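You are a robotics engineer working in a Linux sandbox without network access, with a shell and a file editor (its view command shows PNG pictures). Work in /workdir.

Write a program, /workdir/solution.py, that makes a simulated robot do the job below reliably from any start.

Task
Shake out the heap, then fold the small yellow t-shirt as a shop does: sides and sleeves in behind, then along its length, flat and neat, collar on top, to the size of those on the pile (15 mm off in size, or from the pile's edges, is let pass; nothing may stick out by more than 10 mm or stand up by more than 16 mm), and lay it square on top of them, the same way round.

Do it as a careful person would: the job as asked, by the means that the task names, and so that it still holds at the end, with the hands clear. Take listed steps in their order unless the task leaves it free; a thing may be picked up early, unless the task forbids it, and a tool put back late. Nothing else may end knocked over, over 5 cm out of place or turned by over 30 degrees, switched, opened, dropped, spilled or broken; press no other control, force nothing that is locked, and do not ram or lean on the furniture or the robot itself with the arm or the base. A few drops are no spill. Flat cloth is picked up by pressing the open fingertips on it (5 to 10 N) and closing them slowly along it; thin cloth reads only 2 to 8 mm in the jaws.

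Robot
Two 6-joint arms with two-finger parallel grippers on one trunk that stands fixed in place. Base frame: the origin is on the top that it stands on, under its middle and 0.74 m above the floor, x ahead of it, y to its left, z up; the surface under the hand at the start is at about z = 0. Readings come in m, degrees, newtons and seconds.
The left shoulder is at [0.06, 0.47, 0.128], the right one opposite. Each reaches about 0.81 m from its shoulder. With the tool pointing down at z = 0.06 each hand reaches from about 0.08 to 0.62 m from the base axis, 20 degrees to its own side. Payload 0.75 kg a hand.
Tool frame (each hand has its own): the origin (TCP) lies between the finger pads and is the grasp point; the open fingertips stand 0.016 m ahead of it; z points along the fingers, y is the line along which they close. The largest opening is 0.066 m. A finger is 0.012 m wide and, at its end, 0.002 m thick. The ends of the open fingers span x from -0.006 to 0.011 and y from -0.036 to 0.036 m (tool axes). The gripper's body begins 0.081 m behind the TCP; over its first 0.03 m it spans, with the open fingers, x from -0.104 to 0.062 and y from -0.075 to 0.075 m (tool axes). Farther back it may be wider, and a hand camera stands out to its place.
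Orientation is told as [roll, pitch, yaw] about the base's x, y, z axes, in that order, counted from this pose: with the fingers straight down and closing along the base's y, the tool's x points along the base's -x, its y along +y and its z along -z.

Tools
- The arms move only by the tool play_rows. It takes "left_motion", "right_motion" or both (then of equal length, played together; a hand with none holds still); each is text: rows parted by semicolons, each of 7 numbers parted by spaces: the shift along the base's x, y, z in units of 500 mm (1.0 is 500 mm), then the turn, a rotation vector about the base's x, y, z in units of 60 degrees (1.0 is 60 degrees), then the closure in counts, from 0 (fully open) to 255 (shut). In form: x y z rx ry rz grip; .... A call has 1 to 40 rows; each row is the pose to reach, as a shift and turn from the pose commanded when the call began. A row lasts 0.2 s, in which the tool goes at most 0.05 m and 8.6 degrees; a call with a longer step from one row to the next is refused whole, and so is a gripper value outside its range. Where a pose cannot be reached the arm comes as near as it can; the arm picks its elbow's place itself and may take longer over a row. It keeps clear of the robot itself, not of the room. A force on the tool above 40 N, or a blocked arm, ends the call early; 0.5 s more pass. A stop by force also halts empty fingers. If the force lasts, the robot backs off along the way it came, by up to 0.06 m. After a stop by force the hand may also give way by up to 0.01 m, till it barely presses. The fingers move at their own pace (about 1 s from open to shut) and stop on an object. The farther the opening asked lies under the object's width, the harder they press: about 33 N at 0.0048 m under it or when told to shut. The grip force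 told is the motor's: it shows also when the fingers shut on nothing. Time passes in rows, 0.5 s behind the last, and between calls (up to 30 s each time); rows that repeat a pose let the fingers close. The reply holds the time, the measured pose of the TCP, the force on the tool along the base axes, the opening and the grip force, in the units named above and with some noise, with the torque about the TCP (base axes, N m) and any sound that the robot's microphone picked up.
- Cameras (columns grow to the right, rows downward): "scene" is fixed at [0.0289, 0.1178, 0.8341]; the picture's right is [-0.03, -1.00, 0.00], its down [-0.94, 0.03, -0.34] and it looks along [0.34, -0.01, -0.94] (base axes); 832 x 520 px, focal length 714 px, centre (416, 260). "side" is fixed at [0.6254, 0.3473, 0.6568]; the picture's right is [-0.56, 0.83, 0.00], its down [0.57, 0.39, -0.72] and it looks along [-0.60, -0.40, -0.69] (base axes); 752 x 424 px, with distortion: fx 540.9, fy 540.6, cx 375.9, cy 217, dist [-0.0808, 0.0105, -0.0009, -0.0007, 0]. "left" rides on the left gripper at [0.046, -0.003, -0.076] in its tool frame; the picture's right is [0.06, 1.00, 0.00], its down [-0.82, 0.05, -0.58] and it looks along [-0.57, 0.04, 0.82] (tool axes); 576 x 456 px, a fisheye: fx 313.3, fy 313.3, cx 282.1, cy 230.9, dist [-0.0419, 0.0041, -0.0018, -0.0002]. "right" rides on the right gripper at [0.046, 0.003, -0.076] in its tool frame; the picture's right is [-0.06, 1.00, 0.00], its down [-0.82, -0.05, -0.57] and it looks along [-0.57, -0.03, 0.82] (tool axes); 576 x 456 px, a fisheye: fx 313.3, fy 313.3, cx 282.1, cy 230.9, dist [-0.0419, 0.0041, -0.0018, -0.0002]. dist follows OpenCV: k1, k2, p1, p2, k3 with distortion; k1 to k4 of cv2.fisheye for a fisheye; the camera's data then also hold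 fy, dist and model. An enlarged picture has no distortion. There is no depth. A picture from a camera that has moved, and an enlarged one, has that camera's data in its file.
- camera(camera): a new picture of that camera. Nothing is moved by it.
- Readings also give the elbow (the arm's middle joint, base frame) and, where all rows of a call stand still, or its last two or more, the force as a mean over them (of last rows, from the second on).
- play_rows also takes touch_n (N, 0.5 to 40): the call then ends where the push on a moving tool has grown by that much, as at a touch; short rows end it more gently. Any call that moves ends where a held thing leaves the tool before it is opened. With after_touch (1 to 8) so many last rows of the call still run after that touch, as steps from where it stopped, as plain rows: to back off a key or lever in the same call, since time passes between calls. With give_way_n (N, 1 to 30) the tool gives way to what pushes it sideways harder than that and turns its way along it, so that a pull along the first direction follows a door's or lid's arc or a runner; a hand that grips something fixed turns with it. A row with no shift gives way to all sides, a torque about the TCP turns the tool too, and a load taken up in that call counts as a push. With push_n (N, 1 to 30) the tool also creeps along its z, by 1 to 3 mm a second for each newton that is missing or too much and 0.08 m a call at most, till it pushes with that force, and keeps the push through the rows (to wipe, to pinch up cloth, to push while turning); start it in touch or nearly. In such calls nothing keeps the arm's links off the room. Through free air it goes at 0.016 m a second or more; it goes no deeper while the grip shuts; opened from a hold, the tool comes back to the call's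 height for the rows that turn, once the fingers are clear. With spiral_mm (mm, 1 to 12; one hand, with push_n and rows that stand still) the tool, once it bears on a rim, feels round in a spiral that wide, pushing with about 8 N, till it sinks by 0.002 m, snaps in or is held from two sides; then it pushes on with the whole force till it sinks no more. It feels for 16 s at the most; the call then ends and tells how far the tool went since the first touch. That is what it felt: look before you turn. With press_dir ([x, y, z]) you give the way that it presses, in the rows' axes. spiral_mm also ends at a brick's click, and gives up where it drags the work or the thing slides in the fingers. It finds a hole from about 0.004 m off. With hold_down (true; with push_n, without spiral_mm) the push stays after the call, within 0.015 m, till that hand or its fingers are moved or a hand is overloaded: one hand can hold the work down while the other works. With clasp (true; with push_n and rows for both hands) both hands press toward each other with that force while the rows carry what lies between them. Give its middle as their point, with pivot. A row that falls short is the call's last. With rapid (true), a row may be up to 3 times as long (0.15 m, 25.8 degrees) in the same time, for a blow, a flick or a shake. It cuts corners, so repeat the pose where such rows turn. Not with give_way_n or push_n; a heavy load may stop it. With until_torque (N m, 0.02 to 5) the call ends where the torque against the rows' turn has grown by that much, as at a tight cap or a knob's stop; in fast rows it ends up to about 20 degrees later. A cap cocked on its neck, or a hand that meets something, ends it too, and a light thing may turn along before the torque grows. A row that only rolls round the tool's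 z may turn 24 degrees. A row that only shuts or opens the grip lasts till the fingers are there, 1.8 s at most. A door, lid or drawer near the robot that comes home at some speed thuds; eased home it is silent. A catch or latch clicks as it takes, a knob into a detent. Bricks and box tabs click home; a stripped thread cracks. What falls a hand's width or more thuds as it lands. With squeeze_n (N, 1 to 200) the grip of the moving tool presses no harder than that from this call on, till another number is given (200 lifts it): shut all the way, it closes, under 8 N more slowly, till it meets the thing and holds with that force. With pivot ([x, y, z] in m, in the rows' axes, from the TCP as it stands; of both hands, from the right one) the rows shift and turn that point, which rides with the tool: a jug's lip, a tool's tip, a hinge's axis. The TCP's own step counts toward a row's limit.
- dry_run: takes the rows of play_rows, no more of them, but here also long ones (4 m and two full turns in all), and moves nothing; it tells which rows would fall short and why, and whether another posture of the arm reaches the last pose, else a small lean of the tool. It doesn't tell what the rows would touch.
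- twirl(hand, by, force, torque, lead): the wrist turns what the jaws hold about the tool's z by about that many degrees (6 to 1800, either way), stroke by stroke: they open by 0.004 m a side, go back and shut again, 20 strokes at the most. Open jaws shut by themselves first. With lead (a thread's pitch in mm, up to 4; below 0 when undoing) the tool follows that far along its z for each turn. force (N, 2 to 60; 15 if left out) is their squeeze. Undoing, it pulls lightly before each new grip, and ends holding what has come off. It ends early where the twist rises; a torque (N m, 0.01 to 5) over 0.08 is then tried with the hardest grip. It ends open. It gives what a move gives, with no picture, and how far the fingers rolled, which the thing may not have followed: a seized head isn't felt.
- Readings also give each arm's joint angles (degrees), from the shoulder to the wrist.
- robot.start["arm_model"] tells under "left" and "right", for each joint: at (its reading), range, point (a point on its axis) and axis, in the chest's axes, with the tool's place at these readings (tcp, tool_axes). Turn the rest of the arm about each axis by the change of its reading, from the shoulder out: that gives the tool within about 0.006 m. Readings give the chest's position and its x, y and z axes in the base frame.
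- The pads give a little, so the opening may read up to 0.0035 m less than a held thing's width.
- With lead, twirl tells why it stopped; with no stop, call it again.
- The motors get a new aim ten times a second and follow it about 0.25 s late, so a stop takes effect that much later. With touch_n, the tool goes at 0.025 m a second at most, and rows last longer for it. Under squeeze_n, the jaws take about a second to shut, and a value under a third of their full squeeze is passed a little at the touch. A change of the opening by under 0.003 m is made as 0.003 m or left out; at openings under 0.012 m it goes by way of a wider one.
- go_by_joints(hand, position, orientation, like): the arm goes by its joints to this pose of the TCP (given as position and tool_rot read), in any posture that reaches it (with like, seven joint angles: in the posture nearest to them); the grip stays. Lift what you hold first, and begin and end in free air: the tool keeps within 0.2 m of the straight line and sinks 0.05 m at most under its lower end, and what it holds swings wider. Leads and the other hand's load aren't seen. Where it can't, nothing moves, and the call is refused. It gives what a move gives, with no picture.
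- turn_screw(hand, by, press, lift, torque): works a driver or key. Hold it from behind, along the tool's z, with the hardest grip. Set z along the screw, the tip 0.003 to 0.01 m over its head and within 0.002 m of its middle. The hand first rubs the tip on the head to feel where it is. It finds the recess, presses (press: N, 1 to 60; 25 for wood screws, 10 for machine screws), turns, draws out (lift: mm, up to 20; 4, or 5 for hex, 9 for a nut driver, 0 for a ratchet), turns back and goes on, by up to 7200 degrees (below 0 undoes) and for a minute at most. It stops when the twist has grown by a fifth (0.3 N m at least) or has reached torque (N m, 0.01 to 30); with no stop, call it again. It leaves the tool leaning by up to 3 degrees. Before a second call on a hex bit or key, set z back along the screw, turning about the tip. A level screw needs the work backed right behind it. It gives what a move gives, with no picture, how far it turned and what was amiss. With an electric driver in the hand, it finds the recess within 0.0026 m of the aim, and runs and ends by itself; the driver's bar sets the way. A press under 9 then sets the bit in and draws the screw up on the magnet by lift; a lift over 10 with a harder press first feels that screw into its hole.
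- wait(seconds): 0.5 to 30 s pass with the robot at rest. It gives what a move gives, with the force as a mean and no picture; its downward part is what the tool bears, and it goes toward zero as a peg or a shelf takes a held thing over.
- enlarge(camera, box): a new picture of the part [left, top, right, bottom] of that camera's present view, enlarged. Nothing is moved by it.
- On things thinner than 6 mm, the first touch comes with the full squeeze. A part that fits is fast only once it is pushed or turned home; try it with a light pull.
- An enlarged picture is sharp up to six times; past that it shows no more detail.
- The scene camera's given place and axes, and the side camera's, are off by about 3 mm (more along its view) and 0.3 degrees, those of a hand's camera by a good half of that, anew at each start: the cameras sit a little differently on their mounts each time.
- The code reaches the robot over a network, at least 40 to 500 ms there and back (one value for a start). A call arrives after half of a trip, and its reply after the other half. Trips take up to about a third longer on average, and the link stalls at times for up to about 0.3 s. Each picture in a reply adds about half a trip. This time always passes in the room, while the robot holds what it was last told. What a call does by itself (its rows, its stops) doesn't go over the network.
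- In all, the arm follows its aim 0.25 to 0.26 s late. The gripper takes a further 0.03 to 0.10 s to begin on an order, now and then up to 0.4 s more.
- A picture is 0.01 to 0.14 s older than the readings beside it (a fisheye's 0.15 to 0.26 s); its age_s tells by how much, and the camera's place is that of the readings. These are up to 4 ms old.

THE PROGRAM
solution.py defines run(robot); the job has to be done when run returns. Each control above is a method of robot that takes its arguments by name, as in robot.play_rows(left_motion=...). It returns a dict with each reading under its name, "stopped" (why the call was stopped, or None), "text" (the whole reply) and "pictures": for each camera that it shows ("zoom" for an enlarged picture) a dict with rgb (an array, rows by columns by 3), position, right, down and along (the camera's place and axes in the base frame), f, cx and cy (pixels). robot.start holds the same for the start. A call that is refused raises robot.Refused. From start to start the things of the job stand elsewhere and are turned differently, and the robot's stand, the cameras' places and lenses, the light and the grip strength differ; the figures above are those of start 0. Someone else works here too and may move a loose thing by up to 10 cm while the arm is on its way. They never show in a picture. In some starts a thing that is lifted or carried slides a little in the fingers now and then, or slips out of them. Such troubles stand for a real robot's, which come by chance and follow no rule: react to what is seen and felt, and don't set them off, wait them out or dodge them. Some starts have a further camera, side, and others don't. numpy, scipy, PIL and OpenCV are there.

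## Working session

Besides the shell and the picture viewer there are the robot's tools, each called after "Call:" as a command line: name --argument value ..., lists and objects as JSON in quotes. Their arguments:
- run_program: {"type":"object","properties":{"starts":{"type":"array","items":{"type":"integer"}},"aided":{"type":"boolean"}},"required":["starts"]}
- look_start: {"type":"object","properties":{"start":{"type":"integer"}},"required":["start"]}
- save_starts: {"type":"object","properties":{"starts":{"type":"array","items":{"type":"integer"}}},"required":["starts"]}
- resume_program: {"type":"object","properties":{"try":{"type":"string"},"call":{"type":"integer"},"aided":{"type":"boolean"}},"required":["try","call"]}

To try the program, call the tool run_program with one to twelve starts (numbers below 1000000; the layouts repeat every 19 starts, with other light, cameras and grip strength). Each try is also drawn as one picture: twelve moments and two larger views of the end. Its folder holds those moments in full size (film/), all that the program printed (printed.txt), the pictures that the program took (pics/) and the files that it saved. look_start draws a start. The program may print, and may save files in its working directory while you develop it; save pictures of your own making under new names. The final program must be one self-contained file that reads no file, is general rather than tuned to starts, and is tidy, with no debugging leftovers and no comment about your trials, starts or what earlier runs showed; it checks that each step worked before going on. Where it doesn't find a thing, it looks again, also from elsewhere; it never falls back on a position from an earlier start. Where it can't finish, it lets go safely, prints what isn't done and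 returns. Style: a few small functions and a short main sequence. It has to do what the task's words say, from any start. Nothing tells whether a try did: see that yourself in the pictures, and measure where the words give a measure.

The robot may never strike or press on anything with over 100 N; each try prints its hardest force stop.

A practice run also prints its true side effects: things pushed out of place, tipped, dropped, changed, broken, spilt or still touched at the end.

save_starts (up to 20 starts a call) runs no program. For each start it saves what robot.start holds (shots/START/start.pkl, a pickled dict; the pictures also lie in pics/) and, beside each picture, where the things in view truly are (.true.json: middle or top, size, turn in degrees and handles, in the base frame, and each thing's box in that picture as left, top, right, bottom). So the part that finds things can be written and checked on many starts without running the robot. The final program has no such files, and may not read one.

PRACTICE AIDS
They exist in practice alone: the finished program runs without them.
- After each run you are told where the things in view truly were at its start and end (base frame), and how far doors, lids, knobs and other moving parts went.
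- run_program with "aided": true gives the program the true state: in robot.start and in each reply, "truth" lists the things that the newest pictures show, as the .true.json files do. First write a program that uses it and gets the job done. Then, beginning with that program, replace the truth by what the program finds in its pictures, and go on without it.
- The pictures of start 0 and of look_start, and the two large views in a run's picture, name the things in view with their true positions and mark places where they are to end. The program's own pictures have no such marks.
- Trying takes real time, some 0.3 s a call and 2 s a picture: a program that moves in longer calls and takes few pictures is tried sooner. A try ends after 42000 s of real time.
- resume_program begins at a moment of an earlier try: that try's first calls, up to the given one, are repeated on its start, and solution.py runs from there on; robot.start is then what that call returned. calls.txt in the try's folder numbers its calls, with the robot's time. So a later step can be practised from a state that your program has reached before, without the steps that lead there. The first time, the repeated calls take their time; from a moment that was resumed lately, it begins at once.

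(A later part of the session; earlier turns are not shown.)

```bash
cd /workdir; cat dev/core.py
```

```text
from contextlib import suppress

import cv2
import numpy as np
from scipy import ndimage, optimize
from scipy.spatial.transform import Rotation as Rot

HANDS = ('left', 'right')
SIDE = {'left': 1, 'right': -1}
DOWN = np.array([0.0, 0.0, -1.0])
TIP = 0.016                      # fingertips ahead of the TCP
UPPER, FORE, HAND = 0.306, 0.30, 0.20
JAWS = 0.066
LEANS = np.array(sorted(np.arange(-40, 100, 0.5), key=abs))


class Mishap(Exception):
    """A step did not go as planned."""


# ---------------------------------------------------------------- geometry

def unit(v):
    return np.asarray(v, float) / (np.linalg.norm(v, axis=-1, keepdims=True) + 1e-12)


def dist(a, b):
    return np.linalg.norm(np.subtract(a, b), axis=-1)


def heading(v):
    return np.degrees(np.arctan2(v[1], v[0]))


def toward(deg):
    return np.array([np.cos(np.radians(deg)), np.sin(np.radians(deg))])


def near_angle(deg, to, period=360):
    return to + (deg - to + period / 2) % period - period / 2


def placed(frame, points):
    """Points given as (ahead, left) in a frame (x, y, heading), in the base frame."""
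    return np.asarray(points) @ [toward(frame[2]), toward(frame[2] + 90)] + frame[:2]


def within(frame, points):
    return (np.asarray(points) - frame[:2]) @ np.transpose([toward(frame[2]), toward(frame[2] + 90)])


def shifted(frame, ahead, left):
    return np.array([*placed(frame, (ahead, left)), frame[2]])


def close_to(frame, goal, metres, degrees):
    return dist(frame[:2], goal[:2]) < metres and abs(frame[2] - goal[2]) < degrees


def dotted(corners, gap=0.01):
    return np.vstack([np.linspace(a, b, max(1, round(dist(a, b) / gap)), endpoint=False)
                      for a, b in zip(corners[:-1], corners[1:])])


# ---------------------------------------------------------------- arms

def spot(xy, z, yaw, tilt=(0, 0)):
    """A waypoint: the fingertips' place, the yaw, and the way the fingers lean (degrees along x, y)."""
    return np.array([xy[0], xy[1], z, yaw, tilt[0], tilt[1]], float)


def tilted(tilt):
    return Rot.from_rotvec(np.asarray(tilt) @ [[0, -1, 0], [1, 0, 0]], degrees=True)
< truncated lines 141-144 >
...ol outward as far as the reach needs."""

    def __init__(self, robot):
        self.robot, self.reading = robot, robot.start
        self.shoulder = {h: np.add(robot.start['chest position'], robot.start['arm_model'][h]['point'][1])
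                         for h in HANDS}
        self.gap = {h: JAWS for h in HANDS}
        self.pose, self.spot = {}, {}
        for h in HANDS:
            self.take_reading(h)

    def fingertips(self, h):
        rot = Rot.from_euler('xyz', self.reading[h + '_tool_rot'], True)
        return self.reading[h + '_position'] + TIP * rot.apply(DOWN), rot

    def take_reading(self, h):
        tips, rot = self.fingertips(h)
        z = rot.apply(DOWN)
        tilt = unit(z[:2]) * np.degrees(np.arccos(min(1, -z[2])))
        yaw = (tilted(tilt).inv() * rot).as_rotvec(degrees=True)[2]
        self.pose[h], self.spot[h] = (tips - TIP * z, rot), spot(tips, tips[2], near_angle(yaw, self.azimuth(h, tips)), tilt)

    def assume(self, h, w):
        """Count further moves from this waypoint."""
        self.pose[h], self.spot[h] = self.pose_at(h, w), w

    def azimuth(self, h, xy):
        return heading(xy[:2] - self.shoulder[h][:2])

    def radius(self, h, xy):
        return dist(xy[:2], self.shoulder[h][:2])

    def pose_at(self, h, w):
        rots = tilted(w[4:] + LEANS[:, None] * toward(self.azimuth(h, w)))
        z = rots.apply(DOWN)
        wrist = w[:3] - (HAND + TIP) * z - self.shoulder[h]
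        d = np.linalg.norm(wrist, axis=1)
        rise = np.arcsin(wrist[:, 2] / d) + np.arccos(np.minimum(1, (UPPER ** 2 + d ** 2 - FORE ** 2) / (2 * UPPER * d)))
        elbow = UPPER * np.c_[unit(wrist[:, :2]) * np.cos(rise)[:, None], np.sin(rise)]
        beyond = np.maximum(0, d - 0.585)
        cramped = ((unit(wrist - elbow) * z).sum(1) < -0.5) | (rise > np.radians(111))
        k = np.argmin(beyond + cramped)
        return w[:3] - TIP * z[k] - beyond[k] * unit(wrist[k]), rots[k] * Rot.from_euler('z', w[3], True)

    def call(self, control, hands, **arguments):
        try:
            self.reading = control(**arguments)
        except self.robot.Refused as refusal:
            for h in hands:
                self.take_reading(h)
            raise Mishap(f'a move was refused: {refusal}')

    def play(self, rows, **options):
        """rows: for each hand a list of (waypoint, opening)."""
        empty = not any(map(self.holds, rows)) or 'push_n' in options
        for first in range(0, len(next(iter(rows.values()))), 40):
            motions = {}
            for h in rows:
                (p0, rot0), lines = self.pose[h], []
                for self.spot[h], self.gap[h] in rows[h][first:first + 40]:
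                    p, rot = self.pose[h] = self.pose_at(h, self.spot[h])
                    numbers = [*(p - p0) / 0.5, *(rot * rot0.inv()).as_rotvec(degrees=True) / 60]
                    lines.append(' '.join(f'{v:.5f}' for v in numbers) + f' {255 * (1 - self.gap[h] / JAWS):.0f}')
                motions[h + '_motion'] = '; '.join(lines)
            self.call(self.robot.play_rows, rows, **motions, **options)
            if self.reading['stopped'] or 'out of reach' in self.reading['text']:
                for h in rows:
                    self.take_reading(h)
            if self.reading['stopped'] and not (empty and 'left the tool' in self.reading['stopped']):
                raise Mishap(self.reading['stopped'])

    def move(self, ways, step=0.045, gap=None, **options):
        """ways: for each hand as many waypoints; step: the longest row, for all legs or leg by leg."""
        rows = {h: [self.spot[h]] for h in ways}
        most = np.radians(24 if options.get('rapid') else 8)
        for leg, longest in enumerate(np.broadcast_to(step, len(next(iter(ways.values()))))):
            for n in range(1, 80):
                lines = {h: np.linspace(rows[h][-1], ways[h][leg], n + 1) for h in ways}
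                poses = [[self.pose_at(h, w) for w in lines[h]] for h in ways]
                if all(dist(a[0], b[0]) <= longest and (b[1] * a[1].inv()).magnitude() <= most
                       for line in poses for a, b in zip(line, line[1:])):
                    break
            for h in ways:
                rows[h].extend(lines[h][1:])
        self.play({h: [(w, self.gap[h] if gap is None else gap) for w in rows[h][1:]] for h in ways}, **options)

    def jump(self, h, w):
        self.assume(h, w)
        p, rot = self.pose[h]
        self.call(self.robot.go_by_joints, [h], hand=h, position=p.tolist(), orientation=rot.as_euler('xyz', True).tolist())

    def holds(self, h):
        return 0.0004 < self.reading[h + '_grip_width'] and self.gap[h] == 0

    def lag(self, h):
        return np.r_[self.pose[h][0] - self.reading[h + '_position'], 0, 0, 0]


PARK = {'left': spot((0.28, 0.47), 0.2, 0), 'right': spot((0.2, -0.3), 0.2, 50)}


def raised(w, z):
    return spot(w, z, w[3], w[4:])


def park(arms, hands=HANDS):
    arms.move({h: [raised(arms.spot[h], max(0.13, arms.spot[h][2])), PARK[h]] for h in hands})
    for h in hands:
        arms.jump(h, PARK[h])


def let_go(arms, hands=HANDS, gap=0.04):
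    arms.play({h: [(arms.spot[h], gap)] for h in hands})


def clear_hands(arms):
    let_go(arms, gap=0.05)
    park(arms)


def rocked(w, degrees):
    return spot(w, w[2], w[3], w[4:] + degrees * toward(w[3] + 90))


def level(arms, h, w, play):
    """The waypoint, leant and if need be turned so that the fingertips are level and can rock by so many degrees."""
    def uneven(choice):
        return abs(sum(arms.pose_at(h, rocked(choice, degrees))[1].apply([0, 1, 0])[2] for degrees in (play, -play)))
    swing = near_angle(arms.azimuth(h, w), w[3], 180) - w[3]
    choices = [spot(w, w[2], yaw, w[4:] + lean * toward(yaw)) for yaw in w[3] + swing * np.linspace(0, 1, 7)
               for lean in sorted(range(-35, 36, 5), key=abs)]
    return next((c for c in choices if uneven(c) < (0.04 if play else 0.12)), w)


def settle(arms, spots):
    """Feel the cloth with either fingertip in turn; gives the waypoints at which both bear on it alike."""
    spots, felt = {h: w + arms.lag(h) * [1, 1, 0, 0, 0, 0] for h, w in spots.items()}, []
    arms.move({h: [raised(rocked(w, 7), w[2] + up) for up in (0.025, 0.011)] for h, w in spots.items()}, 0.01)
    for h, w in spots.items():
        arms.assume(h, rocked(w, 7))
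    for rows in [7] * 7, [3.5, 0, -3.5] + [-7] * 4:
        arms.move({h: [rocked(w, degrees) for degrees in rows] for h, w in spots.items()}, push_n=5, press_dir=DOWN.tolist())
        felt.append({h: arms.fingertips(h) for h in spots})
    for h, w in spots.items():
        (z0, slope0), (z1, slope1) = ((tips[h][0][2], tips[h][1].apply([0, 1, 0])[2]) for tips in felt)
        spots[h] = rocked(w, 7 * np.clip((z1 - z0) / (arms.gap[h] / 2 + 0.002) / (abs(slope1 - slope0) + 1e-6), -1, 1))
        note('settle', h, z0 * 1000, z1 * 1000, np.degrees([slope0, slope1]), spots[h][4:] - w[4:], (felt[1][h][0][:2] - w[:2]) * 1000)  # DBG
    return spots


def shut(arms, spots, push):
    for _ in range(3):
        arms.play({h: [(v, arms.gap[h]) for v in ((arms.spot[h] + w) / 2, w, w, w, w)] + [(w, 0)] for h, w in spots.items()},
                  push_n=push, press_dir=DOWN.tolist())
        if not arms.reading['stopped']:
            break


def touch_down(arms, spots, gap, evenly):
    spots = {h: level(arms, h, raised(w, w[2] + 0.003), 7 * evenly) for h, w in spots.items()}
    arms.move({h: [raised(w, 0.13), raised(w, w[2] + 0.03), raised(w, w[2] + 0.03 * evenly)] for h, w in spots.items()},
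              [0.048, 0.045, 0.015], gap)
    return settle(arms, spots) if evenly else spots


def pinch(arms, spots, gap=0.04, middle=None, evenly=False):
    """Press the open fingertips on the cloth and shut them; after a miss try wider, and nearer the middle if given."""
    spots = touch_down(arms, spots, gap, evenly)
    for wider in 0.008, 0.016, 0.016:
        shut(arms, spots, 8)
        spots = {h: w for h, w in spots.items() if arms.reading[h + '_grip_width'] < 0.0012}
        if not spots:
            return
        arms.play({h: [(raised(w, w[2] + 0.045), opening) for opening in (0, 0, min(JAWS, gap + wider))] for h, w in spots.items()})
        if middle is not None:
            spots = {h: np.r_[w[:2] + 0.01 * unit(middle - w[:2]), w[2:]] for h, w in spots.items()}
        arms.move({h: [w] for h, w in spots.items()}, 0.015)
    raise Mishap('the fingers caught no cloth')


def posed(hold, frame, z=0, shift=(0, 0), tilt=(0, 0)):
    """The hands' waypoints for a hold, which gives them within a frame."""
    return {h: spot(placed(frame, w[:2] + shift), w[2] + z, w[3] + frame[2], placed((0, 0, frame[2]), w[4:] + tilt))
            for h, w in hold.items()}


def carry(arms, hold, stations, step=0.04, trim=0, **options):
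    """Move a hold through stations; trim is the share of the hands' present lag to make up for."""
    arms.move({h: [posed(hold, *station)[h] + trim * arms.lag(h) for station in stations] for h in hold}, step, **options)
    if any(arms.gap[h] == 0 and not arms.holds(h) for h in hold):
        raise Mishap('the cloth slipped from the fingers')


# ---------------------------------------------------------------- seeing

def project(cam, points):
    d = np.asarray(points, float) - cam['position']
    x, y, z = d @ cam['right'], d @ cam['down'], d @ cam['along']
    if cam.get('model') == 'fisheye':
        r = np.hypot(x, y) + 1e-9
        a = np.arctan2(r, z)
        s = a * np.polyval([*cam['dist'][::-1], 1], a * a) / r
    else:
        s = 1 / np.maximum(z, 1e-3)
        if cam.get('model') == 'radial':
            s = s * np.polyval([*cam['dist'][1::-1], 1], (x * x + y * y) * s * s)
    return np.stack([cam['f'] * x * s + cam['cx'], cam['f'] * y * s + cam['cy']], -1)


MAP_CORNER, MAP_SIZE = np.array([0.70, 0.65]), (900, 660)      # a plan of the table, 1 mm a pixel


def to_map(xy):
    return (MAP_CORNER - xy)[..., ::-1] * 1000


def from_map(uv):
    return MAP_CORNER - np.asarray(uv)[..., ::-1] / 1000


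GRID = from_map(np.dstack(np.meshgrid(*map(np.arange, MAP_SIZE))))


def plan_view(cam, z, grid=GRID):
    uv = project(cam, np.dstack([grid, np.full(grid.shape[:2], z)]))
    return cv2.remap(cam['rgb'], uv.astype('f4'), None, cv2.INTER_LINEAR)


def sample(plan, xy):
    return ndimage.map_coordinates(plan, np.moveaxis(to_map(xy), -1, 0)[::-1], order=1, mode='nearest')


def largest(maybe, sure):
    maybe = cv2.morphologyEx(maybe.astype('u1'), cv2.MORPH_OPEN, np.ones((3, 3)))
    n, parts = cv2.connectedComponents(cv2.morphologyEx(maybe, cv2.MORPH_CLOSE, np.ones((5, 5))))
    sizes = np.bincount(parts[sure & (parts > 0)], minlength=n)
    return ndimage.binary_fill_holes((parts == np.argmax(sizes)) & (sizes.max() > 2000))


def channels(rgb, blur):
    return cv2.GaussianBlur(rgb.astype('f4'), (0, 0), blur).transpose(2, 0, 1)


def yellowness(rgb, blur):
    r, g, b = channels(rgb, blur)
    return (np.minimum(r, g) - b) / (np.maximum(r, g) + 12) * ((g > 0.45 * r) & (g < 1.1 * r))


def yellow(plan, first):
    """The largest yellow patch; pale or glaring cloth counts where the table looked paler in the first plan."""
    now, table = yellowness(plan, 1), yellowness(first, 2)
    table[ndimage.maximum_filter(table, 21) > 0.45] = 0
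    least = ndimage.maximum_filter(table, 7).clip(0.04) + np.interp(plan[..., 0], [170, 215], [0.2, 0.07])
    return largest((now > 0.38) | (now > least) & (abs(GRID[..., 1] - 0.07) < 0.25), now > 0.38)


def green(plan, _):
    r, g, b = channels(plan, 2)
    tint = (g - 0.65 * r - 0.35 * b) / (g + 6)
    mask = (tint > np.median(tint[g > 0]) + 0.1) & (GRID[..., 1] > 0)
    return largest(mask, mask)


class Patch:
    """A shape on the table: its outline, and the distance from it (negative inside)."""

    def __init__(self, mask):
        self.area = mask.sum() / 1e6
        self.middle = GRID[mask].mean(0)
        self.outline = from_map(max(cv2.findContours(mask.astype('u1'), cv2.RETR_EXTERNAL, cv2.CHAIN_APPROX_NONE)[0], key=len)[:, 0])
        self.field = (ndimage.distance_transform_edt(~mask) - ndimage.distance_transform_edt(mask)) / 1000

    def off(self, xy):
        return sample(self.field, xy)

    def nearest(self, xy):
        return self.outline[np.argmin(dist(self.outline, xy))]

    def tip(self, score, inset=0.016):
        """A point just inside the outline where the score is highest."""
        end = self.outline[np.argmax(score)]
        return end + inset * unit(GRID[(dist(GRID, end) < 0.035) & (self.field < 0)].mean(0) - end)


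class Pattern:
    """A symmetric outline, given by the named parts of its left half, in order from far to near."""

    def __init__(self, **half):
        half = {name: dotted(corners, 0.005 if name == 'collar' else 0.012) for name, corners in half.items()}
        self.parts = {name: np.vstack([points, points * [1, -1]]) for name, points in half.items()}
        line = np.vstack(list(half.values()))
        beside = line + 0.022 * unit(np.gradient(line, axis=0)) @ [[0, -1], [1, 0]]
        self.points, self.around = (np.vstack([points, points * [1, -1]]) for points in (line, beside[::2]))

    def fit(self, patch, headings=range(-180, 180, 4)):
        """The frame in which the pattern best matches the patch, and how much of each part matches."""
        def misfit(angle):
            on, around = (placed((0, 0, angle), points) for points in (self.points, self.around))
            origins = np.vstack([patch.outline[::6] - anchor for anchor in (on[0], on[-1])])
            cost = (np.minimum(abs(patch.off(origins[:, None] + on)), 0.015).mean(1)
                    + np.clip(0.008 - patch.off(origins[:, None] + around), 0, 0.025).mean(1))
            return cost.min(), *origins[np.argmin(cost)], angle
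        frame = optimize.least_squares(lambda f: patch.off(placed(f, self.points)), min(map(misfit, headings))[1:],
                                       loss='cauchy', f_scale=0.004, x_scale=[0.01, 0.01, 3]).x
        return frame, {name: np.mean(abs(patch.off(placed(frame, part))) < 0.01) for name, part in self.parts.items()}


# The flat shirt as (ahead, left) from the top of its collar, and a folded one from its middle.
CUFF, ARMPIT, HEM = (-0.105, 0.232), (-0.168, 0.147), (-0.385, 0.145)
SHIRT = Pattern(collar=[(-0.011, 0), (-0.008, 0.03), (0, 0.05), (-0.012, 0.06), (-0.02, 0.077)],
                shoulders=[(-0.02, 0.077), (-0.042, 0.125), (-0.07, 0.18)],
                sleeves=[(-0.07, 0.18), CUFF, (-0.178, 0.184), ARMPIT], sides=[ARMPIT, HEM], hem=[HEM, (HEM[0], 0)])
BODY = Pattern(sides=[(-0.22, HEM[1]), HEM], hem=[HEM, (HEM[0], 0)])
FOLDED = Pattern(collar=[(0.089, 0), (0.09, 0.03), (0.094, 0.046), (0.087, 0.054), (0.08, 0.073), (0.068, 0.084)],
                 sides=[(0.068, 0.084), (0.053, 0.085), (-0.078, 0.08)],
                 fold=[(-0.078, 0.08), (-0.091, 0.066), (-0.098, 0.018), (-0.098, 0)])
```

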